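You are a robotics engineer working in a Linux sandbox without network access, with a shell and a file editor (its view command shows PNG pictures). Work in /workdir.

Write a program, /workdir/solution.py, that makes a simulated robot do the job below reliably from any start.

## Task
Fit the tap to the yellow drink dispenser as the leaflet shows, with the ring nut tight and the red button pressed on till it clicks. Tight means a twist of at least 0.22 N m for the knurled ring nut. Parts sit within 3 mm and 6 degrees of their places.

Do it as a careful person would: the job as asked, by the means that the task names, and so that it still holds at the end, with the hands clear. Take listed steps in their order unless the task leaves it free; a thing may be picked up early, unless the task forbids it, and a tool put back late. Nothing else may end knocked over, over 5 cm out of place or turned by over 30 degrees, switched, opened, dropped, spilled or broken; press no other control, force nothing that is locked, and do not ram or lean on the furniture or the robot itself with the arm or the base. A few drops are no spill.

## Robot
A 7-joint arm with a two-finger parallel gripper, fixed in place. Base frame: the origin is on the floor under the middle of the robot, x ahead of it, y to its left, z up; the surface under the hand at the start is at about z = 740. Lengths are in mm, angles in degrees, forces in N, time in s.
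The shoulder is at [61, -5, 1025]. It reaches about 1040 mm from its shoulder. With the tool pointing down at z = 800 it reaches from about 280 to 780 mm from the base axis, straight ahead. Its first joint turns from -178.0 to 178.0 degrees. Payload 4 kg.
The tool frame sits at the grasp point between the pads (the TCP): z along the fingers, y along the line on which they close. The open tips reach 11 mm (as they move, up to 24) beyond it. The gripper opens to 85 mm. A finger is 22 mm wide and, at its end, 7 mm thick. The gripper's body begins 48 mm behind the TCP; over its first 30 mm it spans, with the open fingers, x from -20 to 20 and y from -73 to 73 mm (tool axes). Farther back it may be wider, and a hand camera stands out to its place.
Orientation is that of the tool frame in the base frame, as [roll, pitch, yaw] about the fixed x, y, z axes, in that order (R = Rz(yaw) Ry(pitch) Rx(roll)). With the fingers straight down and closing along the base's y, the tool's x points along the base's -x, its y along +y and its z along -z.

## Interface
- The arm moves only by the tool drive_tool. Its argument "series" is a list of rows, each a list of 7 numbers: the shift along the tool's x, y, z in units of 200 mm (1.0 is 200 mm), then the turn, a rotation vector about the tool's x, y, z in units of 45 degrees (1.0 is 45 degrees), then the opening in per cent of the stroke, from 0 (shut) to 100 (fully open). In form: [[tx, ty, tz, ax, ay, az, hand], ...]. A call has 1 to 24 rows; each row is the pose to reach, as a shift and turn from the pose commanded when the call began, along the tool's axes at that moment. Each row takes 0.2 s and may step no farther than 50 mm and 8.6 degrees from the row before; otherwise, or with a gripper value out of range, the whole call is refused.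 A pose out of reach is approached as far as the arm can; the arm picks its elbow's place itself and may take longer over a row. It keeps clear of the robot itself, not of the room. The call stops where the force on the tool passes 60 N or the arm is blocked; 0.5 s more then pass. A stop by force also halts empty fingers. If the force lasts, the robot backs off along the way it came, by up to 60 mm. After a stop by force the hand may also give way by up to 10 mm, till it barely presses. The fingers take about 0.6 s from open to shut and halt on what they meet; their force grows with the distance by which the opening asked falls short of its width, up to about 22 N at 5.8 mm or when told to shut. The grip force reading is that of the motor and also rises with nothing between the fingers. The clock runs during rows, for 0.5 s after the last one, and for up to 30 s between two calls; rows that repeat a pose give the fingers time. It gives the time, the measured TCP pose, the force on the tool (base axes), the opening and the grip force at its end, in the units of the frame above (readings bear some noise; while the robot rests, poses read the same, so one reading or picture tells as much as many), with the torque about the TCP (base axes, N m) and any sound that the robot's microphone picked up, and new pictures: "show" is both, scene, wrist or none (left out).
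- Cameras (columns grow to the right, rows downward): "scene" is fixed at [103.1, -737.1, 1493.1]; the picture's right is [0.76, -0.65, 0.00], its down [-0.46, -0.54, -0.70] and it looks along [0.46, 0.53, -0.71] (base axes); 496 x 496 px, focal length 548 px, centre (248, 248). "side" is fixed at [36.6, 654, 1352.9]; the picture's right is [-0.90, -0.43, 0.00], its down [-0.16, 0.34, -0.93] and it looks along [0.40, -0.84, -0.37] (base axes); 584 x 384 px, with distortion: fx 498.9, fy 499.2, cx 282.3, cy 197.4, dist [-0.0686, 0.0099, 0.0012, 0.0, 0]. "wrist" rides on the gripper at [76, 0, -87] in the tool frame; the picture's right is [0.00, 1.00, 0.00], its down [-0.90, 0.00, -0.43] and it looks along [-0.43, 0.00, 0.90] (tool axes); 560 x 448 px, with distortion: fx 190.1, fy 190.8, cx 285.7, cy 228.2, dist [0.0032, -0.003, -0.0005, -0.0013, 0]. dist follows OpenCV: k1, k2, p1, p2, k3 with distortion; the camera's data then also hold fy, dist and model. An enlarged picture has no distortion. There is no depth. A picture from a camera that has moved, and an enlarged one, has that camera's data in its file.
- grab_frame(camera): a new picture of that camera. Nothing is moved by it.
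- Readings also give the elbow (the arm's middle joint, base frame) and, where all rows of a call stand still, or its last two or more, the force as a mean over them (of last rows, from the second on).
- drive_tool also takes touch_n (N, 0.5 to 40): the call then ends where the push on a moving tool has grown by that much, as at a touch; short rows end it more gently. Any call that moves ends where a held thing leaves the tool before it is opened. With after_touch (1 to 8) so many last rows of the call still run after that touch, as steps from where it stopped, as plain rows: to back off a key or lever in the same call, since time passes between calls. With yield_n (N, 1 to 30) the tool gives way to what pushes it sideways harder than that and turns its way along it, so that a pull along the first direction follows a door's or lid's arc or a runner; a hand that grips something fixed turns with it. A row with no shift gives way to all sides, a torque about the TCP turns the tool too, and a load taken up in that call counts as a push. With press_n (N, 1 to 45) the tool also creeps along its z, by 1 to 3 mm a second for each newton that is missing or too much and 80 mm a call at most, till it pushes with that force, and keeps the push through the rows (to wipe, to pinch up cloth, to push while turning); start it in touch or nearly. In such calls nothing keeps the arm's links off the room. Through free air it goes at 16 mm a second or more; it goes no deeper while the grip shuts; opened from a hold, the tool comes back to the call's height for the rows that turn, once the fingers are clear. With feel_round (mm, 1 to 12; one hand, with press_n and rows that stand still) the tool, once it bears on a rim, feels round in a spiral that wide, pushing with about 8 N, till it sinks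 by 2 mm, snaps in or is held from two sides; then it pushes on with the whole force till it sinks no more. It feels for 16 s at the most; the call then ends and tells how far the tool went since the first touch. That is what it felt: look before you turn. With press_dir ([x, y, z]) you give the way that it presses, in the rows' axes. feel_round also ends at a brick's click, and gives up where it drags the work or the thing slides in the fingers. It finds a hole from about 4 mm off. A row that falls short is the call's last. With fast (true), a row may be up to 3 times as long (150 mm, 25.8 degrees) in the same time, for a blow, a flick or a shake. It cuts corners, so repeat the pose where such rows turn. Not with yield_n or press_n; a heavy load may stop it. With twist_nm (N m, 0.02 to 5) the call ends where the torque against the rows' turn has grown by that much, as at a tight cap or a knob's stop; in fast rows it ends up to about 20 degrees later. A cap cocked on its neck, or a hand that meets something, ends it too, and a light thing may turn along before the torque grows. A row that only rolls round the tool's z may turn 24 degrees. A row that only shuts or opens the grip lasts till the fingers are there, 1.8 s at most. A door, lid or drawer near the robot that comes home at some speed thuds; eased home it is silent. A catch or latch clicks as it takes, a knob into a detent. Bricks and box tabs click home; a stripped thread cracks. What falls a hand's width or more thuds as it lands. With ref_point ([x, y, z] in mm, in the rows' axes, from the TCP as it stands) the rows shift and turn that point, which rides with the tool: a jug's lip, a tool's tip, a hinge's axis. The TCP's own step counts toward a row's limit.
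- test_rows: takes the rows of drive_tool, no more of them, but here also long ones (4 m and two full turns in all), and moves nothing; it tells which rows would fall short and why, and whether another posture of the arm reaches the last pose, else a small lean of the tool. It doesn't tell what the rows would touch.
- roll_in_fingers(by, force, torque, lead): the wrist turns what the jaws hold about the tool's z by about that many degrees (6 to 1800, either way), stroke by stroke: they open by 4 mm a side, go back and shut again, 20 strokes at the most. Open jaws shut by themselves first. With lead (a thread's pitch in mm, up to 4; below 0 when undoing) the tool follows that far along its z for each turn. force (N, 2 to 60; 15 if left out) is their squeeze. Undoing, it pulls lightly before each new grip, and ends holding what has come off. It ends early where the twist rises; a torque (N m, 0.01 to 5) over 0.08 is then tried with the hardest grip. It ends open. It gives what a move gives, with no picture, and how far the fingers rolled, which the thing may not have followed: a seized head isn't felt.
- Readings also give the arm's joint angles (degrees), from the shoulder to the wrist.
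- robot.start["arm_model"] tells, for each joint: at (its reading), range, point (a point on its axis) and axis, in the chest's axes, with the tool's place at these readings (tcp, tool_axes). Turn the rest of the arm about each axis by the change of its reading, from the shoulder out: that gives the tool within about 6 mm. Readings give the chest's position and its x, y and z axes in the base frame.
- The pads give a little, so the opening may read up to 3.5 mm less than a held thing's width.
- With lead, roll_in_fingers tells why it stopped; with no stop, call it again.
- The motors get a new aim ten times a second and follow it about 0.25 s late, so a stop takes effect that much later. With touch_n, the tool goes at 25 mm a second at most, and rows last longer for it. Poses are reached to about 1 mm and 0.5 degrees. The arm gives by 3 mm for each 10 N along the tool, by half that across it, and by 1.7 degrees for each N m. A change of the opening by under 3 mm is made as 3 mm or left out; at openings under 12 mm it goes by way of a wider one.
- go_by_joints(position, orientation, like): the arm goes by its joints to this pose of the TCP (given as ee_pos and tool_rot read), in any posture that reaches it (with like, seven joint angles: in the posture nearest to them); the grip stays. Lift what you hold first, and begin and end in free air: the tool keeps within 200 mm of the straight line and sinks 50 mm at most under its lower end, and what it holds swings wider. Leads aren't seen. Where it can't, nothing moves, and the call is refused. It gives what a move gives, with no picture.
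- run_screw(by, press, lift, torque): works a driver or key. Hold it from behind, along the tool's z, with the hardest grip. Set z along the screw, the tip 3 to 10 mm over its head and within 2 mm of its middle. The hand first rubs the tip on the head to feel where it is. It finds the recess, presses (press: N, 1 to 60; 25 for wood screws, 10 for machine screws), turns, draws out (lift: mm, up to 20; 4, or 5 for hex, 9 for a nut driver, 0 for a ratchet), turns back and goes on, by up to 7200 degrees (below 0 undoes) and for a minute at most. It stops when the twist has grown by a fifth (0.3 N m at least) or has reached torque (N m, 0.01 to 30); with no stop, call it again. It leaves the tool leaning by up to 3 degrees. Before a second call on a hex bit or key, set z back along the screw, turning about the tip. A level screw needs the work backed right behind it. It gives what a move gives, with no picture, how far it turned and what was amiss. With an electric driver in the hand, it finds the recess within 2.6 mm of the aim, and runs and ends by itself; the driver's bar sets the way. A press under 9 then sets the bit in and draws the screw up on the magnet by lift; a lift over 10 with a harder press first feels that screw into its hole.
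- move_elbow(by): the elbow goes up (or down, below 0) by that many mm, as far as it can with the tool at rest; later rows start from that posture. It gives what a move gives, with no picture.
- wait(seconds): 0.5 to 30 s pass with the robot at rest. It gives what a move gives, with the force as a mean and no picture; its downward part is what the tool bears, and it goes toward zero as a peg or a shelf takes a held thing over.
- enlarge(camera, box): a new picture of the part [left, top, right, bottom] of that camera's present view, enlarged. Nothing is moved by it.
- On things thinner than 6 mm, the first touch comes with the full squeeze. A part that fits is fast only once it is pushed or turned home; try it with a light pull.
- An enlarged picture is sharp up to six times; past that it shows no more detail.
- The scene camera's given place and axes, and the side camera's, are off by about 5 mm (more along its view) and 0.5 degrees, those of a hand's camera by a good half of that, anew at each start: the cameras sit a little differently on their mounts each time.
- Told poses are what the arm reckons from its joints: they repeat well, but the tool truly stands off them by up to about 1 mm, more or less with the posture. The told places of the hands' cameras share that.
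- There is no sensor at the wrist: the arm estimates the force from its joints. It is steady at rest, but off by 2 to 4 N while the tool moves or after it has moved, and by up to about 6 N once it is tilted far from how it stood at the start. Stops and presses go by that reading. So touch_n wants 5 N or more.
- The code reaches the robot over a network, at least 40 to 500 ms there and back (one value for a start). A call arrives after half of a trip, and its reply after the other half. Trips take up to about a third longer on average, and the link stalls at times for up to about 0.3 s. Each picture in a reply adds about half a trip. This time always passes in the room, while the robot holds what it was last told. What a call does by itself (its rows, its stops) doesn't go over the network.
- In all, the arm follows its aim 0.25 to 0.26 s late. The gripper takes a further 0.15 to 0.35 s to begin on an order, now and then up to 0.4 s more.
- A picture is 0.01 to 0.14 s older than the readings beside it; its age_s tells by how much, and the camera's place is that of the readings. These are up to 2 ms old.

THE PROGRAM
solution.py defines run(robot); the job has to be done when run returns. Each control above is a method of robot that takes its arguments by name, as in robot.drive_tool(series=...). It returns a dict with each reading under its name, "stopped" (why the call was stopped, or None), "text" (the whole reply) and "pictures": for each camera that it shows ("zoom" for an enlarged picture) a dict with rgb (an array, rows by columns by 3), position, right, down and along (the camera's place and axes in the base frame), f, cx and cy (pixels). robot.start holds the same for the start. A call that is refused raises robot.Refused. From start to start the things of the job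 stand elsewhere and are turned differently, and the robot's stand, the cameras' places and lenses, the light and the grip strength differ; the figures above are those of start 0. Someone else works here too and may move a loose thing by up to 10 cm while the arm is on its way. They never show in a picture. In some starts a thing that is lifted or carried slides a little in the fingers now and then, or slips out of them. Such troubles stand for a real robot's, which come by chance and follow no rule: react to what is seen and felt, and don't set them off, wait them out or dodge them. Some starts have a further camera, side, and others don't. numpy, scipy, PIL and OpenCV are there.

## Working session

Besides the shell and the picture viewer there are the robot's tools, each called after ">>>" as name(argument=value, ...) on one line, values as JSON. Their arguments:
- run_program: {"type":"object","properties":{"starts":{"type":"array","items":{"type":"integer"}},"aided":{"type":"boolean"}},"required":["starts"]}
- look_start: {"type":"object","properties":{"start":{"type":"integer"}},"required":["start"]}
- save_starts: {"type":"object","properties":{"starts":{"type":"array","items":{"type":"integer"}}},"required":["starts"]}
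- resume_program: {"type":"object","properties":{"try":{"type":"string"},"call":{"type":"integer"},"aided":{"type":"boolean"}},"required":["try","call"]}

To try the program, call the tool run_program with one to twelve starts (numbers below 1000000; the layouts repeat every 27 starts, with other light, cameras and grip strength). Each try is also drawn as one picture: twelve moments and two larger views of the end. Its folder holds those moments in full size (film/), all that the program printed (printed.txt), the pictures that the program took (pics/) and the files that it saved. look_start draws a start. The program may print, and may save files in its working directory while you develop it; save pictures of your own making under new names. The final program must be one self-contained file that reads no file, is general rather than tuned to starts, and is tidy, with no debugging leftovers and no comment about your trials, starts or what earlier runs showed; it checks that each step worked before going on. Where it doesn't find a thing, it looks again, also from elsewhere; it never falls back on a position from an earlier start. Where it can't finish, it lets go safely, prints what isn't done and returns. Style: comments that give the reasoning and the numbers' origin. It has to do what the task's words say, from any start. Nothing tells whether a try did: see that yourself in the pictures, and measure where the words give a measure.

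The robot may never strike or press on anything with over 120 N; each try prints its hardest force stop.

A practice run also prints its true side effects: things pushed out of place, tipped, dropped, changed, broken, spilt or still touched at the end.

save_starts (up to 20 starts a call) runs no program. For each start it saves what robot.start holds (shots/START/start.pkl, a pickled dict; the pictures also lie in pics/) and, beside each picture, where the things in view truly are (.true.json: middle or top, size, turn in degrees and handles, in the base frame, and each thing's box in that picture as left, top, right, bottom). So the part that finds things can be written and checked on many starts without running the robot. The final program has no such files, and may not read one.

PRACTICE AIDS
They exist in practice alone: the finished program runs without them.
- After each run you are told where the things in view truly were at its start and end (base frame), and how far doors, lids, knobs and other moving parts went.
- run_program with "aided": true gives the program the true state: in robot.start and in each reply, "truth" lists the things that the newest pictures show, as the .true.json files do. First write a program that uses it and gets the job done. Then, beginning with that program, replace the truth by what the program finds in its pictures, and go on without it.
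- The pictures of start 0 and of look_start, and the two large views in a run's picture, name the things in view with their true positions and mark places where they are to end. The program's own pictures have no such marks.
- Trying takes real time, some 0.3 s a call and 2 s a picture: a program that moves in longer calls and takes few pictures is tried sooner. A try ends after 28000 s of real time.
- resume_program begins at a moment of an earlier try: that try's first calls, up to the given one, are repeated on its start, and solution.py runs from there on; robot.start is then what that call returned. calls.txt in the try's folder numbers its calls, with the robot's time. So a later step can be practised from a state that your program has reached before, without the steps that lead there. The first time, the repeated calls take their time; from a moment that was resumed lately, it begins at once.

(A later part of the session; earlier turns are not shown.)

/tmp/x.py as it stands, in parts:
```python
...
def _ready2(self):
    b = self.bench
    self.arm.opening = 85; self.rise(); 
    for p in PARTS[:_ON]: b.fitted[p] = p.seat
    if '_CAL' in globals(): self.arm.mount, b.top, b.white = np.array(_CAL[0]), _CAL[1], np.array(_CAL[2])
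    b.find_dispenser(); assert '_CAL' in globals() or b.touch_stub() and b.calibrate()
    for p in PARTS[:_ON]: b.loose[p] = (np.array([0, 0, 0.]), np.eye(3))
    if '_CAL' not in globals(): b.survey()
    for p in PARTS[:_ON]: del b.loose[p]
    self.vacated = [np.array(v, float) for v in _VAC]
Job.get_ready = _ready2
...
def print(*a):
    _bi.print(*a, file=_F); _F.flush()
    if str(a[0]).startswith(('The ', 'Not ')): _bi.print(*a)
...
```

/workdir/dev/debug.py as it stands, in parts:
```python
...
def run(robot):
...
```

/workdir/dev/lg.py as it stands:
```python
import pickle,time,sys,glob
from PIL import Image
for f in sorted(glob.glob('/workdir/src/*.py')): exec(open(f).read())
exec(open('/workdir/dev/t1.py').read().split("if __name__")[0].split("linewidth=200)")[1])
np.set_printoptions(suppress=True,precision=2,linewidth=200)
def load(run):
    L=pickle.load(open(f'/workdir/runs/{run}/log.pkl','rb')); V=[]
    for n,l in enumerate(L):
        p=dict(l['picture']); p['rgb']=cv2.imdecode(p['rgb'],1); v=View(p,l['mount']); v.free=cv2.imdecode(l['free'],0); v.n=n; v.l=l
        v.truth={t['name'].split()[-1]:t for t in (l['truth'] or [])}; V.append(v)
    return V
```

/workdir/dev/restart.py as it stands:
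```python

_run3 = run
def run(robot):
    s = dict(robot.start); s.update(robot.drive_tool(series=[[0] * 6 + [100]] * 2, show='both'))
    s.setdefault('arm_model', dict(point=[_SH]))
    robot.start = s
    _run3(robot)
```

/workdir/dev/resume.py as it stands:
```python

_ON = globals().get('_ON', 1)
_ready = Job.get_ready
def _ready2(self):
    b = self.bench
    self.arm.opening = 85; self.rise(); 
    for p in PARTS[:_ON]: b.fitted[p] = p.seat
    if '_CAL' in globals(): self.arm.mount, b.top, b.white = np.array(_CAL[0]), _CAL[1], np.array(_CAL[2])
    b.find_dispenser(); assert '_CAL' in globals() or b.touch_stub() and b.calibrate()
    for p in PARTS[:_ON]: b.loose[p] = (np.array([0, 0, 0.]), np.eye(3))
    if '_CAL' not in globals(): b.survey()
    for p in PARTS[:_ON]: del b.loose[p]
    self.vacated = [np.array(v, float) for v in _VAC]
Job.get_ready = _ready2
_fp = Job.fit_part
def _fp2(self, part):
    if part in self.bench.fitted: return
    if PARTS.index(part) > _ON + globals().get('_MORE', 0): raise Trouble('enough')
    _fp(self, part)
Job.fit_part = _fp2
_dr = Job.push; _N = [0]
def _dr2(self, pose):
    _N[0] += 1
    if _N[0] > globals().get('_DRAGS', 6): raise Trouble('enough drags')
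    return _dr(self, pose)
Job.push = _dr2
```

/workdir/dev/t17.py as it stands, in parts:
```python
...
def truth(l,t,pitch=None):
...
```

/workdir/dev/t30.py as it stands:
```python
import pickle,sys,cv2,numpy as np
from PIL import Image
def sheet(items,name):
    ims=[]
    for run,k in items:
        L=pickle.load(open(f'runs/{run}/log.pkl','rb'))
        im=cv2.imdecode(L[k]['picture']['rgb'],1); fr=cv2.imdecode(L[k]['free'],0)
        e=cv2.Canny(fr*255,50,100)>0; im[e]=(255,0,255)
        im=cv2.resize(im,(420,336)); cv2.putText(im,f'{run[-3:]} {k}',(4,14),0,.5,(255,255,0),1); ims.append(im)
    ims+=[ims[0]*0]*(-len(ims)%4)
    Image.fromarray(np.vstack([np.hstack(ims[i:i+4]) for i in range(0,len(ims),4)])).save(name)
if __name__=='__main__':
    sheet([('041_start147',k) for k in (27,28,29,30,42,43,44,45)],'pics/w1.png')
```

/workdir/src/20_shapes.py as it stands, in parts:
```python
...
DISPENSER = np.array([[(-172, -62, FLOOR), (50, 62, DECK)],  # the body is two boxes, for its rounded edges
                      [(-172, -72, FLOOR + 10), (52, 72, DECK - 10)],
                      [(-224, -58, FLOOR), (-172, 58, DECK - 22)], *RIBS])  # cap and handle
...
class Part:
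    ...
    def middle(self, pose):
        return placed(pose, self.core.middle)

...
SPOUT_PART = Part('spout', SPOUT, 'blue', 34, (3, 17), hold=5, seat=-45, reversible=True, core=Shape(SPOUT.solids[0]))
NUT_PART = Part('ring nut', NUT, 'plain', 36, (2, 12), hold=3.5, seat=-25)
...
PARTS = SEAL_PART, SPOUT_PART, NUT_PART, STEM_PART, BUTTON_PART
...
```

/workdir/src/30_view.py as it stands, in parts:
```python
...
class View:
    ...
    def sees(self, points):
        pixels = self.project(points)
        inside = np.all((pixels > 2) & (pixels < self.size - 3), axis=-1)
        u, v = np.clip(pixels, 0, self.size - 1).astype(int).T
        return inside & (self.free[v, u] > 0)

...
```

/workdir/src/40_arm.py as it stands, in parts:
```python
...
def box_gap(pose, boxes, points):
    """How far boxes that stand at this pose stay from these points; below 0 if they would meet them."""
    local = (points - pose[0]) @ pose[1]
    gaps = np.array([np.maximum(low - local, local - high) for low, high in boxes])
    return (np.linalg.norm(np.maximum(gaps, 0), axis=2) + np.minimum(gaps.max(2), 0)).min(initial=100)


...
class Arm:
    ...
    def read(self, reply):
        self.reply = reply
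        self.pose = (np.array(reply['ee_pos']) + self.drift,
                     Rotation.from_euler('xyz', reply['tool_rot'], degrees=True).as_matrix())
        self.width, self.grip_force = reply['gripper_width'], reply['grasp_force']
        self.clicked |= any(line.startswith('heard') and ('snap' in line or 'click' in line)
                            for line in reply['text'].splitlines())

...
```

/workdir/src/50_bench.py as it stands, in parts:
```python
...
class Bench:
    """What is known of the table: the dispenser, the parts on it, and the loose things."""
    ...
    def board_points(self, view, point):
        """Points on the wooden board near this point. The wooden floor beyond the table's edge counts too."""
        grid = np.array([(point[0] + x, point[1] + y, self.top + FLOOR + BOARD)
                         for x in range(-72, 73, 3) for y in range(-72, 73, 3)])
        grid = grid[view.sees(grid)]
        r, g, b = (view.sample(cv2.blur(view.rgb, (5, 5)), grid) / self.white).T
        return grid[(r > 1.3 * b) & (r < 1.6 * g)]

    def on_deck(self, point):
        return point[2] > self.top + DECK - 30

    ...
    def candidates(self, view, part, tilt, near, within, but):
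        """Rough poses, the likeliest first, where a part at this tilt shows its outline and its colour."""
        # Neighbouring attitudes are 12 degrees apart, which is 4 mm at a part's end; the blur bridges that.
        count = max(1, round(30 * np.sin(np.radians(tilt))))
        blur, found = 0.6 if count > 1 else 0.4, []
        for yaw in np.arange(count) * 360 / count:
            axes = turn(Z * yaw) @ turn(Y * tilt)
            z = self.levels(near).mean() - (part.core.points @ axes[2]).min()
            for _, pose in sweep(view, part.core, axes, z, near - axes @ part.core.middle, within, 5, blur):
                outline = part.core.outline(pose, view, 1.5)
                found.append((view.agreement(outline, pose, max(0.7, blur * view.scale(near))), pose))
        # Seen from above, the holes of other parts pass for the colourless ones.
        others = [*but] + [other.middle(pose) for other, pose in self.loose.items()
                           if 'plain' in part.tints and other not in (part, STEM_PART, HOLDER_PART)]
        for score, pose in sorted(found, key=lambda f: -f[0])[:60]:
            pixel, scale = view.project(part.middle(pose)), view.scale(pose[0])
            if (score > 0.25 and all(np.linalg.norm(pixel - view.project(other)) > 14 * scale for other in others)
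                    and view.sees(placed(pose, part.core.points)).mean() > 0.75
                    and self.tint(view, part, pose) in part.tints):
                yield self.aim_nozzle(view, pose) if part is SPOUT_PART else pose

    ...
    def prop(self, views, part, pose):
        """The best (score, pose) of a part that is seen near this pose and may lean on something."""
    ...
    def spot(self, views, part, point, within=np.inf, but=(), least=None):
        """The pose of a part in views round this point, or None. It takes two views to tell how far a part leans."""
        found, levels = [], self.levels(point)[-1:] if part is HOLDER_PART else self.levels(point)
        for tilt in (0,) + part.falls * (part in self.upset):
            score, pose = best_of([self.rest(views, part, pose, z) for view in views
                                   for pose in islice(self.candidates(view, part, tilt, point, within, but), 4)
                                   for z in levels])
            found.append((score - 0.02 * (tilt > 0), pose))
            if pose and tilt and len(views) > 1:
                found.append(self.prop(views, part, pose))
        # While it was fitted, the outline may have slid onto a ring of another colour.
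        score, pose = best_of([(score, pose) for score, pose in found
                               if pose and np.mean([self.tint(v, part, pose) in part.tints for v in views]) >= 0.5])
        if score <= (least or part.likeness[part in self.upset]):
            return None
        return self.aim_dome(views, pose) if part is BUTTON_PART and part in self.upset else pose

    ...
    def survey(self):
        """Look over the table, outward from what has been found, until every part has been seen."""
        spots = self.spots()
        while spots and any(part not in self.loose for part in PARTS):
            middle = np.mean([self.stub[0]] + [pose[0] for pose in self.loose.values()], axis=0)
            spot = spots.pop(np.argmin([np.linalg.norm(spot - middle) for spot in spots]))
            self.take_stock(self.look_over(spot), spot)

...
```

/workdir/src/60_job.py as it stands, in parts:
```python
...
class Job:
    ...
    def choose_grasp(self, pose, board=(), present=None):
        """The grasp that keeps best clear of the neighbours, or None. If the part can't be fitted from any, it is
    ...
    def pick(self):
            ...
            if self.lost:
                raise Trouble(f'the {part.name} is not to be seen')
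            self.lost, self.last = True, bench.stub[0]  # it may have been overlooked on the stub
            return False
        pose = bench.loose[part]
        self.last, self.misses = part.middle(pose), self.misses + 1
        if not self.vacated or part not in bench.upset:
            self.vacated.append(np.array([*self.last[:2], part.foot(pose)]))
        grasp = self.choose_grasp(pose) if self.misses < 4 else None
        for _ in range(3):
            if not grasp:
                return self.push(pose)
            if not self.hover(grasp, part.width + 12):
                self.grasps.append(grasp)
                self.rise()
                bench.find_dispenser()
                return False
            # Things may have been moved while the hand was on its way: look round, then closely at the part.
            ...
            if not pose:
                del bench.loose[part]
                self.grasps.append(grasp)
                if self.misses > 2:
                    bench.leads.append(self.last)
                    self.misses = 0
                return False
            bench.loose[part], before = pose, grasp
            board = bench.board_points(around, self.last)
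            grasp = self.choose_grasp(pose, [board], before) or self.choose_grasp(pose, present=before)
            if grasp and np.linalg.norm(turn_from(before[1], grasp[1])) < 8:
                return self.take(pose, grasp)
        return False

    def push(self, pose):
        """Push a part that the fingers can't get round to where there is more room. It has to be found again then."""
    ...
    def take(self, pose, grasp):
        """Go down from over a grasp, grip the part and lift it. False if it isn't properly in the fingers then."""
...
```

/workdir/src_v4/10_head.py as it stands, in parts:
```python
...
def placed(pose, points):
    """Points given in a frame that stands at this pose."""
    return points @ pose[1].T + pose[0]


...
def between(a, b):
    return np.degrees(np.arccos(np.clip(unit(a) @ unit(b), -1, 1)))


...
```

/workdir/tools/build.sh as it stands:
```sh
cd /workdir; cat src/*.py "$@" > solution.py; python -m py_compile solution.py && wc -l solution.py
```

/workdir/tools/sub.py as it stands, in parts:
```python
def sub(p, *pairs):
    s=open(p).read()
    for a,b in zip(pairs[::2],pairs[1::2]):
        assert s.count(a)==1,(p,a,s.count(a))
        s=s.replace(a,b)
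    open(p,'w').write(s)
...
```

```bash
cd /workdir; grep -A400 "> fit_part spout" runs/047_start189/trace.txt | grep -v "#[0-9]* drive" | cut -c1-180 | sed -n 20,200p
```

```text
  > take spout #120
  > inspect spout #128
    fit 41 spout 0.79 [ 494.38 -409.54  800.59] tilt 0.6 yaw -90.2
    fit 41 spout 0.79 [ 494.39 -409.54  800.59] tilt 0.6 yaw -90.2
    fit 41 spout 0.79 [ 494.39 -409.55  800.61] tilt 0.5 yaw -90.2
  < inspect True [ 0.19  0.12 28.64] axis [ 0.01  0.   -1.  ] x [1.   0.   0.01] n 4
  < take True
  < pick True
  > place spout #129
  > inspect spout #130
    fit 42 spout 0.11 [ 535.34 -301.29  952.55] tilt 1.7 yaw 83.5
    fit 42 spout 0.03 [ 536.65 -296.29  948.99] tilt 4.4 yaw 92.3
    fit 42 spout 0.10 [ 534.78 -297.61  952.51] tilt 9.7 yaw 83.5
    fit 42 spout 0.09 [ 531.49 -268.73  933.44] tilt 29.4 yaw 99.3
    fit 42 spout 0.18 [ 548.79 -292.42  952.38] tilt 21.0 yaw 103.6
    fit 42 spout 0.17 [ 547.07 -287.63  953.94] tilt 13.0 yaw 109.5
    fit 42 spout 0.09 [ 550.09 -306.39  957.47] tilt 32.0 yaw 107.4
    fit 42 spout 0.13 [ 537.25 -280.96  957.21] tilt 29.0 yaw 34.1
  < inspect False
  < place False
  > on_stub spout #132
  > measure_stub  #137
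    fit 44 stub 0.72 [ 589.2  -248.27  939.83] tilt 0.0 yaw -47.3
  < measure_stub True [ 589.2  -248.27  939.83] -47.0 
    fit 43 spout 0.62 [ 589.85 -248.52  884.8 ] tilt 0.0 yaw -47.0
    fit 43 spout 0.60 [ 589.85 -248.51  884.78] tilt 0.0 yaw -47.0
    fit 43 spout 0.58 [ 589.85 -248.53  884.87] tilt 0.0 yaw -47.0
    fit 43 spout 0.58 [ 589.85 -248.52  884.81] tilt 0.0 yaw -47.0
    fit 43 spout 0.57 [ 589.85 -248.53  884.83] tilt 0.0 yaw -47.0
    fit 43 spout 0.55 [ 589.86 -248.53  884.91] tilt 0.0 yaw -47.0
    fit 43 spout 0.55 [ 589.86 -248.53  884.88] tilt 0.0 yaw -47.0
    fit 43 spout 0.16 [ 588.41 -246.5   926.11] tilt 0.0 yaw -47.0
    fit 43 spout 0.16 [ 588.4  -246.5   926.08] tilt 0.0 yaw -47.0
    fit 43 spout 0.17 [ 588.03 -246.71  925.94] tilt 0.0 yaw -47.0
    fit 43 spout 0.19 [ 586.92 -247.43  931.77] tilt 0.0 yaw -47.0
    fit 43 spout 0.15 [ 589.7  -246.04  939.1 ] tilt 0.0 yaw -47.0
  > measure_stub  #142
    fit 46 stub 0.78 [ 589.32 -248.24  939.83] tilt 0.0 yaw -47.0
  < measure_stub True [ 589.32 -248.24  939.83] -47.0 
    fit 45 spout 0.64 [ 590.07 -247.7   884.61] tilt 0.0 yaw -47.0
    fit 45 spout 0.62 [ 590.04 -247.72  884.52] tilt 0.0 yaw -47.0
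    fit 45 spout 0.60 [ 590.04 -247.72  884.46] tilt 0.0 yaw -47.0
    fit 45 spout 0.59 [ 590.04 -247.72  884.44] tilt 0.0 yaw -47.0
    fit 45 spout 0.58 [ 590.04 -247.72  884.44] tilt 0.0 yaw -47.0
    fit 45 spout 0.57 [ 590.04 -247.72  884.42] tilt 0.0 yaw -47.0
    fit 45 spout 0.25 [ 590.43 -250.4   923.85] tilt 0.0 yaw -47.0
    fit 45 spout 0.25 [ 590.41 -250.41  923.83] tilt 0.0 yaw -47.0
    fit 45 spout 0.25 [ 590.41 -250.42  923.82] tilt 0.0 yaw -47.0
    fit 45 spout 0.25 [ 590.44 -250.4   923.86] tilt 0.0 yaw -47.0
    fit 45 spout 0.18 [ 588.79 -246.98  930.47] tilt 0.0 yaw -47.0
    fit 45 spout 0.23 [ 588.07 -244.44  936.45] tilt 0.0 yaw -47.0
  < on_stub None
  > pick spout #142
  > search spout  #142
    spot [49] spout 0.79@0[ 475 -343  750] 0.64@20[ 475 -343  760] 0.54@40[ 475 -344  773]
  > confirm spout  #151
    spot [50, 51, 52] spout 0.72@0[ 475 -344  750] 0.57@20[ 477 -343  755] 0.56@19[ 478 -343  753]
  < confirm True [ 475.11 -343.52  739.83] axis [0. 0. 1.]
  < search True [ 475.11 -343.52  739.83] axis [0. 0. 1.]
  > choose_grasp spout #157
  < choose_grasp [ 475.11 -343.52  767.71] polar [-8.64  0.   -0.  ] pitch 0
  > hover spout #157
  < hover True
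    fit 54 spout 0.57 [ 473.78 -343.17  739.8 ] tilt 0.0 yaw -50.5
    fit 54 spout 0.36 [ 476.65 -345.72  747.8 ] tilt 0.0 yaw -51.2
    fit 54 spout 0.57 [ 473.78 -343.17  739.8 ] tilt 0.0 yaw -50.5
    fit 54 spout 0.36 [ 476.65 -345.72  747.8 ] tilt 0.0 yaw -51.2
  > choose_grasp spout #162
  < choose_grasp [ 473.78 -343.17  767.68] polar [146.7   0.   -0. ] pitch 0
  > hover spout #162
  < hover True
    fit 56 spout 0.57 [ 475.39 -344.84  739.8 ] tilt 0.0 yaw -51.0
    fit 56 spout 0.48 [ 473.29 -340.75  747.8 ] tilt 0.0 yaw -50.5
    fit 56 spout 0.19 [ 475.45 -338.42  739.8 ] tilt 0.0 yaw -49.1
    fit 56 spout 0.19 [ 474.71 -335.23  747.8 ] tilt 0.0 yaw -49.4
  > choose_grasp spout #168
  < choose_grasp [ 475.1  -343.85  768.55] polar [-33.81  -2.78  -4.15] pitch 5
  > hover spout #168
  < hover True
    spot [57] button 0.88@0[ 556 -401  759]
    fit 58 spout 0.59 [ 474.48 -343.22  739.8 ] tilt 0.0 yaw -49.1
    fit 58 spout 0.39 [ 474.64 -345.55  747.8 ] tilt 0.0 yaw -48.9
    fit 58 spout 0.14 [ 471.06 -337.26  739.8 ] tilt 0.0 yaw -44.7
    fit 58 spout 0.39 [ 474.64 -345.55  747.8 ] tilt 0.0 yaw -48.9
  > choose_grasp spout #174
  < choose_grasp [ 474.48 -343.22  767.68] polar [148.02   0.    -0.  ] pitch 0
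  < pick False
  > pick spout #174
  > search spout  #174
  > confirm spout  #174
    spot [59, 60, 61] spout 0.71@0[ 475 -343  750] 0.57@20[ 477 -343  755] 0.57@19[ 478 -343  753]
  < confirm True [ 475.16 -343.41  739.83] axis [0. 0. 1.]
  < search True [ 475.16 -343.41  739.83] axis [0. 0. 1.]
  > choose_grasp spout #180
  < choose_grasp [ 475.16 -343.41  767.71] polar [-8.27  0.   -0.  ] pitch 0
  > hover spout #180
  < hover True
    fit 63 spout 0.55 [ 474.12 -343.38  739.8 ] tilt 0.0 yaw -49.9
    fit 63 spout 0.34 [ 476.58 -345.57  747.8 ] tilt 0.0 yaw -50.8
    fit 63 spout 0.20 [ 469.7  -347.22  739.8 ] tilt 0.0 yaw -41.6
    fit 63 spout 0.16 [ 470.74 -348.2   747.8 ] tilt 0.0 yaw -40.4
  > choose_grasp spout #185
  < choose_grasp [ 474.12 -343.38  767.68] polar [147.3   0.   -0. ] pitch 0
  > hover spout #185
  < hover True
    fit 65 spout 0.58 [ 475.65 -344.81  739.8 ] tilt 0.0 yaw -50.9
    fit 65 spout 0.49 [ 473.6  -340.72  747.8 ] tilt 0.0 yaw -50.5
    fit 65 spout 0.19 [ 475.34 -338.32  739.8 ] tilt 0.0 yaw -48.5
    fit 65 spout 0.20 [ 474.76 -335.2   747.8 ] tilt 0.0 yaw -49.2
  > choose_grasp spout #191
  < choose_grasp [ 475.36 -343.82  768.55] polar [-33.83  -2.78  -4.15] pitch 5
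  > hover spout #191
  < hover True
    spot [66] button 0.87@0[ 556 -401  759]
    fit 67 spout 0.58 [ 474.35 -343.13  739.8 ] tilt 0.0 yaw -49.2
    fit 67 spout 0.38 [ 474.61 -345.49  747.8 ] tilt 0.0 yaw -49.1
    fit 67 spout 0.15 [ 470.82 -337.21  739.8 ] tilt 0.0 yaw -44.2
    fit 67 spout 0.38 [ 474.6  -345.49  747.8 ] tilt 0.0 yaw -49.1
  > choose_grasp spout #197
  < choose_grasp [ 474.67 -344.11  768.55] polar [147.97   2.65   4.24] pitch 5
  < pick False
  > pick spout #197
  > search spout  #197
  > confirm spout  #197
    spot [68, 69, 70] spout 0.73@0[ 475 -343  750] 0.58@20[ 477 -342  755] 0.57@19[ 478 -342  753]
  < confirm True [ 475.14 -343.36  739.83] axis [0. 0. 1.]
  < search True [ 475.14 -343.36  739.83] axis [0. 0. 1.]
  > choose_grasp spout #203
  < choose_grasp [ 475.14 -343.36  767.71] polar [-8.28  0.   -0.  ] pitch 0
  > hover spout #203
  < hover True
    fit 72 spout 0.57 [ 473.97 -343.12  739.8 ] tilt 0.0 yaw -50.1
    fit 72 spout 0.35 [ 476.83 -345.61  747.8 ] tilt 0.0 yaw -51.1
    fit 72 spout 0.20 [ 469.85 -347.35  739.8 ] tilt 0.0 yaw -41.9
    fit 72 spout 0.18 [ 471.   -348.46  747.8 ] tilt 0.0 yaw -41.3
  > choose_grasp spout #208
  < choose_grasp [ 473.97 -343.12  767.68] polar [147.1   0.   -0. ] pitch 0
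  > hover spout #208
  < hover True
    spot [73] holder 0.27@0[ 545 -459  756]
    fit 74 spout 0.57 [ 475.3  -344.77  739.8 ] tilt 0.0 yaw -50.7
    fit 74 spout 0.48 [ 473.25 -340.68  747.8 ] tilt 0.0 yaw -50.5
    fit 74 spout 0.20 [ 475.48 -338.23  739.8 ] tilt 0.0 yaw -49.2
    fit 74 spout 0.21 [ 474.61 -335.04  747.8 ] tilt 0.0 yaw -49.3
  > choose_grasp spout #214
  < choose_grasp [ 475.   -343.78  768.55] polar [-33.6   -2.77  -4.16] pitch 5
  > hover spout #214
  < hover True
    spot [75] button 0.86@0[ 556 -401  759]
    fit 76 spout 0.61 [ 474.33 -343.22  739.8 ] tilt 0.0 yaw -49.2
    fit 76 spout 0.39 [ 474.54 -345.57  747.8 ] tilt 0.0 yaw -49.0
    fit 76 spout 0.13 [ 470.93 -337.34  739.8 ] tilt 0.0 yaw -43.1
    fit 76 spout 0.39 [ 474.53 -345.57  747.8 ] tilt 0.0 yaw -49.0
  > choose_grasp spout #220
  < choose_grasp [ 474.65 -344.2   768.55] polar [147.96   2.65   4.24] pitch 5
  < pick False
  > pick spout #220
  > search spout  #220
  > confirm spout  #220
    spot [77, 78, 79] spout 0.74@0[ 475 -343  750] 0.57@20[ 478 -342  752] 0.56@20[ 477 -342  755]
  < confirm True [ 475.08 -343.24  739.83] axis [0. 0. 1.]
  < search True [ 475.08 -343.24  739.83] axis [0. 0. 1.]
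  > push spout #226
```

```bash
cd /workdir && grep -A400 "> fit_part ring" runs/047_start194/trace.txt | grep -v "#[0-9]* drive\|    fit" | cut -c1-180 | sed -n 1,200p
```

```text
  > fit_part ring nut spout #139
  > pick ring nut #139
  > search ring nut  #139
  > confirm ring nut  #139
    spot [50, 51] ring nut 0.82@0[   3 -710  747]
  < confirm True [   2.82 -709.66  740.3 ] axis [0. 0. 1.]
  < search True [   2.82 -709.66  740.3 ] axis [0. 0. 1.]
  > choose_grasp ring nut #143
  < choose_grasp [   2.82 -709.66  766.5 ] polar [-92.88   0.    -0.  ] pitch 0
  > hover ring nut #143
  < hover True
    spot [52] holder 0.90@0[ 134 -729  756]
  > choose_grasp ring nut #148
  < choose_grasp [   3.32 -709.61  766.5 ] polar [-92.92   0.    -0.  ] pitch 0
  > take ring nut #148
  > inspect ring nut #156
  < inspect True [ 0.47  0.03 25.79] axis [-0. -0. -1.] x [-0.99  0.13  0.  ] n 4
  < take True
  < pick True
  > place ring nut #157
  > inspect ring nut #158
  < inspect False
  < place False
  > on_stub ring nut #159
  > measure_stub  #164
  < measure_stub True [ 407.4  -548.02  940.3 ] -87.0 
  > measure_stub  #169
  < measure_stub True [ 407.5  -548.17  940.3 ] -87.0 
  < on_stub None
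  > pick ring nut #169
  > search ring nut  #169
    spot [59] ring nut 0.64@40[ 518 -603  900] 0.63@90[ 467 -377  902] 0.30@20[ 325 -408  896]
  > confirm ring nut  #172
    spot [60, 61, 62] ring nut 0.17@90[ 500 -619  902] 0.16@90[ 500 -619  902] 0.07@40[ 512 -579  900]
  < confirm False
    spot [59] ring nut 0.63@90[ 467 -377  902] 0.37@40[ 325 -408  900] 0.30@20[ 325 -408  896]
  > confirm ring nut  #178
    spot [63, 64, 65] ring nut 0.20@57[ 425 -393  885] 0.14@90[ 451 -365  902] 0.11@90[ 451 -365  901]
  < confirm False
    spot [59] ring nut 0.53@90[ 363 -643  902] 0.37@40[ 325 -408  900] 0.30@20[ 325 -408  896]
  > confirm ring nut  #184
    spot [66, 67, 68] ring nut 0.21@90[ 363 -618  902] 0.11@92[ 368 -617  896] 0.05@40[ 348 -645  900]
  < confirm False
    spot [69] ring nut 0.34@40[ 403 -686  900] 0.32@20[ 406 -372  896] 0.31@90[ 395 -690  902]
    spot [70] ring nut 0.88@0[ 290 -618  747] 0.83@20[ 290 -618  752] 0.73@40[ 291 -618  764]
  > confirm ring nut  #196
    spot [71, 72, 73] ring nut 0.85@0[ 290 -618  747] 0.72@17[ 292 -618  746] 0.68@20[ 292 -617  746]
  < confirm True [ 290.45 -618.23  740.3 ] axis [0. 0. 1.]
  < search True [ 290.45 -618.23  740.3 ] axis [0. 0. 1.]
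  > choose_grasp ring nut #202
  < choose_grasp [ 289.06 -620.65  768.07] polar [-50.24   7.69   6.4 ] pitch 10
  > hover ring nut #202
  < hover True
  > choose_grasp ring nut #207
  < choose_grasp [ 289.18 -620.3   768.07] polar [-50.26   7.69   6.39] pitch 10
  > take ring nut #207
  > inspect ring nut #215
  < inspect True [ 1.79 -0.05 27.69] axis [-0.17  0.   -0.98] x [-0.5  -0.86  0.09] n 4
  < take True
  < pick True
  > place ring nut #216
  > inspect ring nut #217
  < inspect False
  < place False
  > on_stub ring nut #218
  > measure_stub  #223
  < measure_stub True [ 407.72 -548.13  940.3 ] -87.0 
  > measure_stub  #228
  < measure_stub True [ 407.45 -548.26  940.3 ] -87.0 
  < on_stub None
  > pick ring nut #228
  > search ring nut  #228
    spot [81] ring nut 0.46@90[ 389 -630  902] 0.36@40[ 324 -408  900] 0.30@20[ 325 -408  896]
  > confirm ring nut  #231
    spot [82, 83, 84] ring nut 0.07@90[ 366 -619  902] 0.00@82[ 361 -620  919]
  < confirm False
    spot [81] ring nut 0.36@40[ 324 -408  900] 0.31@90[ 325 -396  902] 0.30@20[ 325 -408  896]
    spot [85] ring nut 0.33@90[ 394 -370  902] 0.30@20[ 407 -374  896]
    spot [86] ring nut 0.40@90[ 434 -695  766] 0.33@40[ 518 -611  764] 0.29@20[ 480 -637  760]
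    spot [87] ring nut 0.41@90[ 475 -635  766] 0.35@40[ 552 -563  756] 0.30@20[ 557 -558  760]
```

```bash
cd /workdir && cat > dev/t52.py <<'E'
exec(open('/workdir/dev/lg.py').read())
import cProfile,pstats
V=load('047_start194'); v=V[70]
b=Bench(None); b.stub,b.top,b.white=v.l['bench']; b.upset={NUT_PART}
def go():
    t=time.process_time(); p=b.spot([v],NUT_PART,v.l['point'],least=0.42); print(p and NUT_PART.middle(p),time.process_time()-t)
    t=time.process_time(); p=b.spot([V[k] for k in (71,72,73)],NUT_PART,NUT_PART.middle(p),25); print(p and NUT_PART.middle(p),time.process_time()-t)
cProfile.run('go()','/tmp/prof'); pstats.Stats('/tmp/prof').sort_stats('cumtime').print_stats(28)
E
uptime; OMP_NUM_THREADS=1 python dev/t52.py | cut -c1-150
```

```text
 16:30:13 up 17:46,  0 users,  load average: 1.54, 5.93, 7.42
[ 290.33 -618.34  747.3 ] 20.208262827
[ 290.45 -618.23  747.3 ] 42.865134743
Sun Dec 27 16:31:18 2026    /tmp/prof

         13759121 function calls (13683799 primitive calls) in 63.833 seconds

   Ordered by: cumulative time
   List reduced from 308 to 28 due to restriction <28>

   ncalls  tottime  percall  cumtime  percall filename:lineno(function)
        1    0.000    0.000   63.863   63.863 {built-in method builtins.exec}
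        1    0.000    0.000   63.863   63.863 <string>:1(<module>)
        1    0.000    0.000   63.863   63.863 /workdir/dev/t52.py:5(go)
        2    0.007    0.004   63.862   31.931 <string>:285(spot)
       74    0.030    0.000   33.218    0.449 <string>:248(candidates)
      119    0.027    0.000   30.539    0.257 <string>:122(fit)
      116    0.003    0.000   29.253    0.252 <string>:269(rest)
      240    2.443    0.010   29.041    0.121 <string>:80(sweep)
106226/30910    0.479    0.000   24.213    0.001 {built-in method builtins.sum}
    29406    0.050    0.000   24.029    0.001 <string>:137(<lambda>)
   104722    0.223    0.000   23.903    0.000 <string>:137(<genexpr>)
    76820    1.410    0.000   22.586    0.000 <string>:68(agreement)
     5644    0.196    0.000   16.292    0.003 <string>:80(edges)
     5727    3.590    0.001    9.947    0.002 <string>:76(visible)
     3234    8.571    0.003    8.571    0.003 {matchTemplate}
    80054    2.118    0.000    8.361    0.000 <string>:62(normals)
     2410    0.072    0.000    8.058    0.003 <string>:87(outline)
   230460    0.765    0.000    7.518    0.000 <string>:74(<genexpr>)
     5644    0.856    0.000    6.078    0.001 <string>:40(edges)
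     5727    5.382    0.001    5.822    0.001 <string>:25(holds)
   162875    3.849    0.000    3.849    0.000 <string>:23(project)
      240    3.641    0.015    3.788    0.016 <string>:27(at_height)
    33864    0.751    0.000    3.548    0.000 <string>:32(circle)
```

```bash
cd /workdir && python - <<'E'
exec(open('tools/sub.py').read())
sub('src/50_bench.py','''            if pose and tilt and len(views) > 1:
                found.append(self.prop(views, part, pose))
''','''            if score > 0.8:  # nothing else fits as well as that
                break
            if pose and part in self.upset and len(views) > 1:
                found.append(self.prop(views, part, pose))
''',
'''                    and view.sees(placed(pose, part.core.points)).mean() > 0.75
''','''                    and view.sees(placed(pose, part.core.points)).mean() > 0.75
                    and (not self.on_deck(near) or box_gap(self.stub, DISPENSER, pose[0][None] - Z * 40) < 5)
''')
sub('src/60_job.py','''        grasp = self.choose_grasp(pose) if self.misses < 4 else None
''','''        grasp, board = self.choose_grasp(pose) if self.misses < 4 else None, []
''','''            board = bench.board_points(around, self.last)
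            grasp = self.choose_grasp(pose, [board], before) or self.choose_grasp(pose, present=before)
''','''            board.append(bench.board_points(around, self.last))  # the hand hides some of it from each view
            grasp = self.choose_grasp(pose, board, before) or self.choose_grasp(pose, present=before)
''')
E
cat > dev/t53.py <<'E'
exec(open('/workdir/dev/lg.py').read())
V=load('047_start189')
b=Bench(None); l=V[50].l; b.stub,b.top,b.white=l['bench']; b.upset={SPOUT_PART}
print(V[50].truth['spout'], V[50].truth.get('board'))
for ks in ((50,51,52),):
    t=time.time()
    best0=best_of; last=[None]
    def best_of(f): last[0]=f; return best0(f)
    p=b.spot([V[k] for k in ks],SPOUT_PART,np.array([475,-343,750.]),25)
    print(ks,[(round(s,2),round(between(q[1][:,2],Z))) for s,q in sorted(last[0],key=lambda f:-f[0])], p, time.time()-t)
    best_of=best0
E
OMP_NUM_THREADS=1 python dev/t53.py; python - <<'E'
import sys; sys.path.insert(0,'dev')
from t30 import sheet
sheet([('047_start189',k) for k in (50,51,52,53,54,55,56,57)],'pics/b189.png')
E
```

```text
{'name': 'tap spout', 'centre': [483.0, -355.0, 752.0], 'size': [62.0, 34.0, 20.0], 'yaw': -50.0, 'tilt': 175, 'foot_top_z': [740.0, 765.0]} {'name': 'tap parts board', 'centre': [495.0, -440.0, 752.0], 'size': [150.0, 190.0, 24.0], 'yaw': -90.0, 'tilt': 0, 'foot_top_z': [740.0, 764.0]}
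(50, 51, 52) [(0.73, 4), (0.71, 0), (0.58, 20), (0.57, 19), (0.51, 21), (0.42, 40), (0.27, 90), (0.25, 85)] (array([ 476.13, -344.68,  741.8 ]), array([[ 0.66,  0.75, -0.07],
       [-0.75,  0.67,  0.03],
       [ 0.07,  0.03,  1.  ]])) 50.146599769592285
```

View /workdir/pics/b189.png

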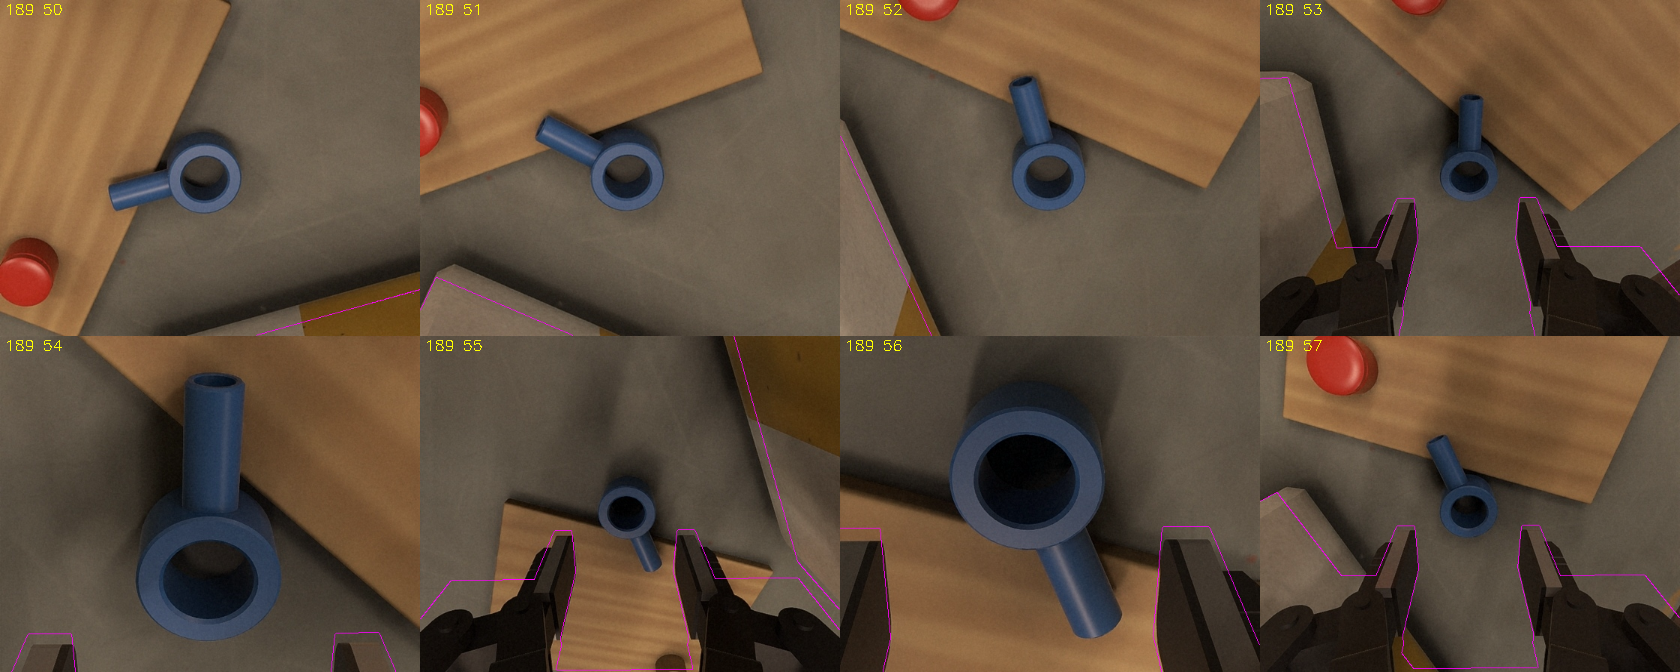

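```bash
cd /workdir && python - <<'E'
exec(open('tools/sub.py').read())
sub('src/60_job.py','''                return self.take(pose, grasp)
        return False
''','''                return self.take(pose, grasp)
            self.grasps.append(before)
        return False
''')
E
cat > tools/cal.py <<'E'
import pickle,sys
L=pickle.load(open(f'runs/{sys.argv[1]}/log.pkl','rb')); l=L[-1]
print(f"_CAL=({l['mount'].tolist()}, {float(l['bench'][1])}, {l['bench'][2].tolist()})")
E
python - <<'E'
exec(open('/workdir/tools/sub.py').read())
sub('/workdir/dev/resume.py',"    if '_CAL' not in globals(): b.survey()\n","    if '_CAL' not in globals(): b.survey()\n    if '_AT' in globals(): b.upset.add(PARTS[_ON]); b.loose[PARTS[_ON]] = np.array(_AT, float), np.eye(3)\n")
E
(echo; python tools/cal.py 047_start189; echo "_AT=(475,-343,740); _VAC=[(434,-384,748),(493,-410,748)]; _DRAGS=5; _SH=[60,0,0]; _ON=1; _CAP=700"; cat dev/resume.py dev/debug.py dev/restart.py) > /tmp/x.py; sh tools/build.sh /tmp/x.py; sed -n 143,150p runs/047_start189/calls.txt
```

```text
1764 solution.py
143 435.4 s enlarge
144 437.0 s drive_tool
145 437.3 s enlarge
146 446.8 s drive_tool
147 448.6 s drive_tool
148 448.9 s enlarge
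149 483.4 s drive_tool
150 486.4 s drive_tool
```

>>> resume_program(try="047_start189", call=146, aided=true)

```text
start 189: the program ran to its end; ended at 578 s after 50 calls; force stops 0; side effects: none; picture: runs/048_start189/film.png
truly, at the start (base frame, mm): drink dispenser middle [531.0, -186.0, 840.0], turned -47.0 degrees; tap seal middle [434.0, -384.0, 752.0], turned 113.0 degrees; tap spout middle [493.0, -424.0, 758.0], turned -90.0 degrees; valve stem middle [438.0, -569.0, 760.0], turned -109.0 degrees; knurled ring nut middle [496.0, -561.0, 747.0], turned 153.0 degrees; tap button middle [555.0, -402.0, 759.0], turned -90.0 degrees
truly, at the end (base frame, mm): drink dispenser middle [531.0, -186.0, 840.0], turned -47.0 degrees; tap seal middle [589.0, -248.0, 891.0], turned -167.0 degrees; tap spout middle [598.0, -260.0, 905.0], turned -48.0 degrees; valve stem middle [438.0, -569.0, 760.0], turned -109.0 degrees; knurled ring nut middle [496.0, -561.0, 747.0], turned 153.0 degrees; tap button middle [555.0, -402.0, 759.0], turned -90.0 degrees; dispenser leaflet middle [819.0, -319.0, 873.0], turned -97.0 degrees; tap parts board middle [495.0, -440.0, 752.0], turned -90.0 degrees
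Not finished: enough. Still to be fitted: ring nut, valve stem, button.
| ok
END real 99 s, 49 calls, 16 looks
```

```bash
cd /workdir && for s in 175 191 192 196; do echo == $s; awk '/DROP/{n=NR} {a[NR]=$0} END{for(i=n;i<=NR;i++)print a[i]}' runs/047_start$s/trace.txt | grep -v "#[0-9]* drive\|    fit\|measure_stub" | cut -c1-160 | head -42; done
```

```text
== 175
  DROP DROP(z1014 [215, -462, 760] t0)
  > inspect valve stem #490
  < inspect False
  < place False
  > on_stub valve stem #491
  < on_stub None
  > pick valve stem #501
  > search valve stem  #501
    spot [122] valve stem 0.32@85[ 102 -283  891] 0.27@180[ 309 -313  904]
    spot [123] valve stem 0.45@180[ 190 -442  904] 0.32@0[ 308 -297  904] 0.32@85[ 185 -448  891]
  > confirm valve stem  #505
    spot [124, 125, 126] valve stem 0.09@0[ 200 -462  904] 0.07@90[ 206 -443  886] 0.07@85[ 206 -443  891]
  < confirm False
    spot [123] valve stem 0.32@0[ 308 -297  904] 0.31@85[ 272 -311  891] 0.22@180[ 226 -170  904]
    spot [127] valve stem 0.68@0[ 214 -462  760] 0.39@180[ 218 -450  760] 0.24@85[ 214 -464  747]
  > confirm valve stem  #514
    spot [128, 129, 130] valve stem 0.61@0[ 215 -462  760] 0.28@178[ 214 -462  756] 0.26@180[ 213 -464  760]
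  < confirm True [ 214.62 -462.01  740.47] axis [0. 0. 1.]
  < search True [ 214.62 -462.01  740.47] axis [0. 0. 1.]
  > choose_grasp valve stem #520
  < choose_grasp [ 214.1  -463.94  798.41] polar [-33.36   5.5    8.35] pitch 10
  > hover valve stem #520
== 191
  DROP DROP(z1014 [690, -389, 747] t85)
  > inspect valve stem #449
  < inspect False
  < place False
  > on_stub valve stem #450
  < on_stub None
  > pick valve stem #460
  > search valve stem  #460
== 192
  DROP DROP(z1013 [57, -756, 747] t85)
  > inspect valve stem #397
  < inspect False
  < place False
  > pick valve stem #398
  > search valve stem  #398
    spot [89] valve stem 0.47@85[  56 -756  746] 0.40@0[  45 -759  767] 0.35@180[  47 -764  767]
  > confirm valve stem  #400
    spot [90, 91, 92] valve stem 0.42@87[  55 -756  744] 0.40@85[  55 -756  746] 0.31@177[  47 -763  764]
  < confirm True [  68.41 -740.51  742.82] axis [-0.65 -0.76  0.06]
  < search True [  68.41 -740.51  742.82] axis [-0.65 -0.76  0.06]
  > choose_grasp valve stem #406
  < choose_grasp [  54.31 -757.1   762.46] polar [-39.93 -31.05 -37.09] pitch 135
  > hover valve stem #406
== 196
  DROP DROP(z1006 [245, -456, 904] t0)
  > inspect valve stem #383
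  < inspect False
  < place False
  > on_stub valve stem #384
  < on_stub None
  > pick valve stem #394
  > search valve stem  #394
    spot [93] valve stem 0.76@0[ 244 -456  905] 0.39@85[ 287 -462  891] 0.36@180[ 245 -454  905]
  > confirm valve stem  #397
    spot [94, 95] valve stem 0.77@0[ 245 -457  905] 0.42@169[ 250 -457  902] 0.26@180[ 248 -455  905]
  < confirm True [ 244.73 -457.04  884.6 ] axis [0. 0. 1.]
  < search True [ 244.73 -457.04  884.6 ] axis [0. 0. 1.]
  > choose_grasp valve stem #404
  < choose_grasp [ 244.73 -457.04  941.  ] polar [142.97   0.    -0.  ] pitch 0
  > hover valve stem #404
  < hover True
  < pick False
  > on_stub valve stem #408
  < on_stub None
  > pick valve stem #418
  > search valve stem  #418
    spot [103] valve stem 0.77@0[ 244 -456  905] 0.40@180[ 267 -458  905] 0.40@85[ 287 -463  891]
  > confirm valve stem  #421
    spot [104, 105] valve stem 0.77@0[ 245 -457  905] 0.43@175[ 247 -456  894] 0.23@180[ 248 -455  905]
  < confirm True [ 244.86 -457.02  884.6 ] axis [0. 0. 1.]
  < search True [ 244.86 -457.02  884.6 ] axis [0. 0. 1.]
  > choose_grasp valve stem #428
  < choose_grasp [ 244.86 -457.02  941.  ] polar [-37.04   0.    -0.  ] pitch 0
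  > hover valve stem #428
  < hover True
  > choose_grasp valve stem #433
  < choose_grasp [ 244.22 -457.02  941.  ] polar [-36.97   0.    -0.  ] pitch 0
  > take valve stem #433
  > inspect valve stem #440
  < inspect True [-0.54  0.17 56.84] axis [-0. -0. -1.] x [-0.26 -0.97  0.  ] n 4
  < take True
  < pick True
  > place valve stem #441
  > inspect valve stem #442
  < inspect True [-0.64  0.02 56.92] axis [-0. -0. -1.] x [-0.26 -0.97  0.  ] n 5
  > inspect valve stem #447
```

```bash
cd /workdir && sh tools/build.sh && awk 'length>120' solution.py; python -m pyflakes solution.py 2>&1 | head; rm -rf src_v5; cp -r src src_v5
```

```text
1603 solution.py
python3.13: No module named pyflakes
```

>>> run_program(starts=[15,16,17,18,19,20])

```text
start 15: the program ran to its end; ended at 697 s after 393 calls; force stops 0; side effects: none; picture: runs/049_start15/film.png
truly, at the start (base frame, mm): drink dispenser middle [516.0, -219.0, 840.0], turned 179.0 degrees; tap seal middle [495.0, -437.0, 752.0], turned -166.0 degrees; tap spout middle [500.0, -502.0, 758.0], turned -169.0 degrees; valve stem middle [553.0, -626.0, 760.0], turned -19.0 degrees; knurled ring nut middle [455.0, -584.0, 747.0], turned -18.0 degrees; tap button middle [557.0, -445.0, 759.0], turned -95.0 degrees; tap parts board middle [494.0, -478.0, 752.0], turned -95.0 degrees
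truly, at the end (base frame, mm): drink dispenser middle [514.0, -223.0, 840.0], turned 176.0 degrees; tap seal middle [429.0, -217.0, 891.0], turned 140.0 degrees; tap spout middle [415.0, -216.0, 905.0], turned 175.0 degrees; valve stem middle [429.0, -217.0, 930.0], turned -5.0 degrees; knurled ring nut middle [429.0, -217.0, 922.0], turned 85.0 degrees; tap button middle [429.0, -217.0, 944.0], turned 42.0 degrees; tap parts board middle [494.0, -478.0, 752.0], turned -95.0 degrees; dispenser leaflet middle [840.0, -361.0, 873.0], turned -82.0 degrees
The tap is fitted.

start 16: the program ran to its end; ended at 826 s after 416 calls; force stops 0; side effects: none; picture: runs/049_start16/film.png
truly, at the start (base frame, mm): drink dispenser middle [409.0, -438.0, 840.0], turned -146.0 degrees; tap seal middle [168.0, -579.0, 752.0], turned -139.0 degrees; tap spout middle [226.0, -613.0, 758.0], turned -135.0 degrees; valve stem middle [127.0, -672.0, 746.0], turned 119.0 degrees; knurled ring nut middle [83.0, -688.0, 747.0], turned 172.0 degrees; tap button middle [285.0, -641.0, 759.0], turned -135.0 degrees
truly, at the end (base frame, mm): drink dispenser middle [410.0, -440.0, 840.0], turned -147.0 degrees; tap seal middle [338.0, -487.0, 891.0], turned 64.0 degrees; tap spout middle [327.0, -494.0, 905.0], turned -147.0 degrees; valve stem middle [339.0, -487.0, 930.0], turned 68.0 degrees; knurled ring nut middle [339.0, -487.0, 922.0], turned 12.0 degrees; tap button middle [339.0, -487.0, 944.0], turned 58.0 degrees; dispenser leaflet middle [566.0, -722.0, 873.0], turned -114.0 degrees; tap parts board middle [216.0, -626.0, 752.0], turned -135.0 degrees
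The tap is fitted.

start 17: the program ran to its end; ended at 598 s after 369 calls; force stops 0; side effects: none; picture: runs/049_start17/film.png
truly, at the start (base frame, mm): drink dispenser middle [464.0, -193.0, 840.0], turned 16.0 degrees; tap seal middle [383.0, -402.0, 752.0], turned -90.0 degrees; tap spout middle [443.0, -424.0, 758.0], turned -90.0 degrees; valve stem middle [466.0, -564.0, 760.0], turned -125.0 degrees; knurled ring nut middle [406.0, -503.0, 755.0], turned 149.0 degrees; tap button middle [504.0, -436.0, 759.0], turned -179.0 degrees; tap parts board middle [445.0, -440.0, 752.0], turned -90.0 degrees
truly, at the end (base frame, mm): drink dispenser middle [493.0, -130.0, 840.0], turned 9.0 degrees; tap seal middle [578.0, -116.0, 891.0], turned -121.0 degrees; tap spout middle [591.0, -114.0, 905.0], turned 9.0 degrees; valve stem middle [578.0, -116.0, 930.0], turned -155.0 degrees; knurled ring nut middle [577.0, -116.0, 922.0], turned 104.0 degrees; tap button middle [577.0, -116.0, 944.0], turned 141.0 degrees; dispenser leaflet middle [806.0, -312.0, 873.0], turned -94.0 degrees
truly, parts that move: brown mailer right front ear turns from 90 (shut) to 0 (open) degrees: -0 at the start, -0 to -0 on the way, -0 at the end; brown mailer front wall turns from 90 (shut) to 0 (open) degrees: 0 at the start, 0 to 0 on the way, 0 at the end; brown mailer left front ear turns from 90 (shut) to 0 (open) degrees: -0 at the start, -0 to -0 on the way, -0 at the end
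The tap is fitted.

start 18: the program ran to its end; ended at 634 s after 366 calls; force stops 0; side effects: none; picture: runs/049_start18/film.png
truly, at the start (base frame, mm): drink dispenser middle [521.0, -164.0, 840.0], turned -105.0 degrees; tap seal middle [433.0, -402.0, 752.0], turned -90.0 degrees; tap spout middle [467.0, -472.0, 758.0], turned 161.0 degrees; valve stem middle [567.0, -534.0, 760.0], turned 121.0 degrees; knurled ring nut middle [483.0, -568.0, 747.0], turned 44.0 degrees; tap button middle [561.0, -420.0, 759.0], turned -145.0 degrees; tap parts board middle [495.0, -440.0, 752.0], turned -90.0 degrees; dispenser leaflet middle [823.0, -190.0, 873.0], turned -84.0 degrees
truly, at the end (base frame, mm): drink dispenser middle [523.0, -163.0, 840.0], turned -107.0 degrees; tap seal middle [498.0, -245.0, 891.0], turned 114.0 degrees; tap spout middle [495.0, -258.0, 905.0], turned -107.0 degrees; valve stem middle [498.0, -246.0, 930.0], turned 14.0 degrees; knurled ring nut middle [499.0, -245.0, 922.0], turned 66.0 degrees; tap button middle [499.0, -245.0, 944.0], turned 59.0 degrees; dispenser leaflet middle [823.0, -190.0, 873.0], turned -84.0 degrees; tap parts board middle [495.0, -440.0, 752.0], turned -90.0 degrees
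The tap is fitted.

start 19: the program ran to its end; ended at 663 s after 388 calls; force stops 0; side effects: none; picture: runs/049_start19/film.png
truly, at the start (base frame, mm): drink dispenser middle [394.0, -559.0, 840.0], turned 106.0 degrees; tap seal middle [163.0, -590.0, 752.0], turned -135.0 degrees; tap spout middle [182.0, -656.0, 758.0], turned 59.0 degrees; valve stem middle [105.0, -742.0, 760.0], turned 3.0 degrees; knurled ring nut middle [42.0, -716.0, 747.0], turned 173.0 degrees; tap button middle [249.0, -677.0, 759.0], turned -135.0 degrees
truly, at the end (base frame, mm): drink dispenser middle [454.0, -556.0, 840.0], turned 102.0 degrees; tap seal middle [435.0, -472.0, 891.0], turned -42.0 degrees; tap spout middle [433.0, -460.0, 905.0], turned 103.0 degrees; valve stem middle [436.0, -473.0, 930.0], turned 175.0 degrees; knurled ring nut middle [435.0, -473.0, 922.0], turned -98.0 degrees; tap button middle [435.0, -473.0, 944.0], turned -52.0 degrees; dispenser leaflet middle [553.0, -798.0, 873.0], turned -132.0 degrees; tap parts board middle [180.0, -661.0, 752.0], turned -135.0 degrees
The tap is fitted.

start 20: the program ran to its end; ended at 597 s after 356 calls; force stops 0; side effects: none; picture: runs/049_start20/film.png
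truly, at the start (base frame, mm): drink dispenser middle [328.0, -422.0, 840.0], turned 180.0 degrees; tap seal middle [95.0, -512.0, 752.0], turned -129.0 degrees; tap spout middle [127.0, -567.0, 758.0], turned -129.0 degrees; valve stem middle [73.0, -701.0, 760.0], turned 178.0 degrees; knurled ring nut middle [-18.0, -659.0, 747.0], turned 1.0 degrees; tap button middle [177.0, -607.0, 759.0], turned -73.0 degrees; tap parts board middle [119.0, -580.0, 752.0], turned -129.0 degrees; dispenser leaflet middle [475.0, -693.0, 873.0], turned -132.0 degrees
truly, at the end (base frame, mm): drink dispenser middle [328.0, -423.0, 840.0], turned 179.0 degrees; tap seal middle [243.0, -421.0, 891.0], turned -140.0 degrees; tap spout middle [229.0, -421.0, 905.0], turned 178.0 degrees; valve stem middle [243.0, -422.0, 930.0], turned 180.0 degrees; knurled ring nut middle [243.0, -421.0, 922.0], turned -3.0 degrees; tap button middle [243.0, -421.0, 944.0], turned 96.0 degrees; dispenser leaflet middle [475.0, -693.0, 873.0], turned -132.0 degrees; tap parts board middle [119.0, -580.0, 752.0], turned -129.0 degrees
The tap is fitted.
```

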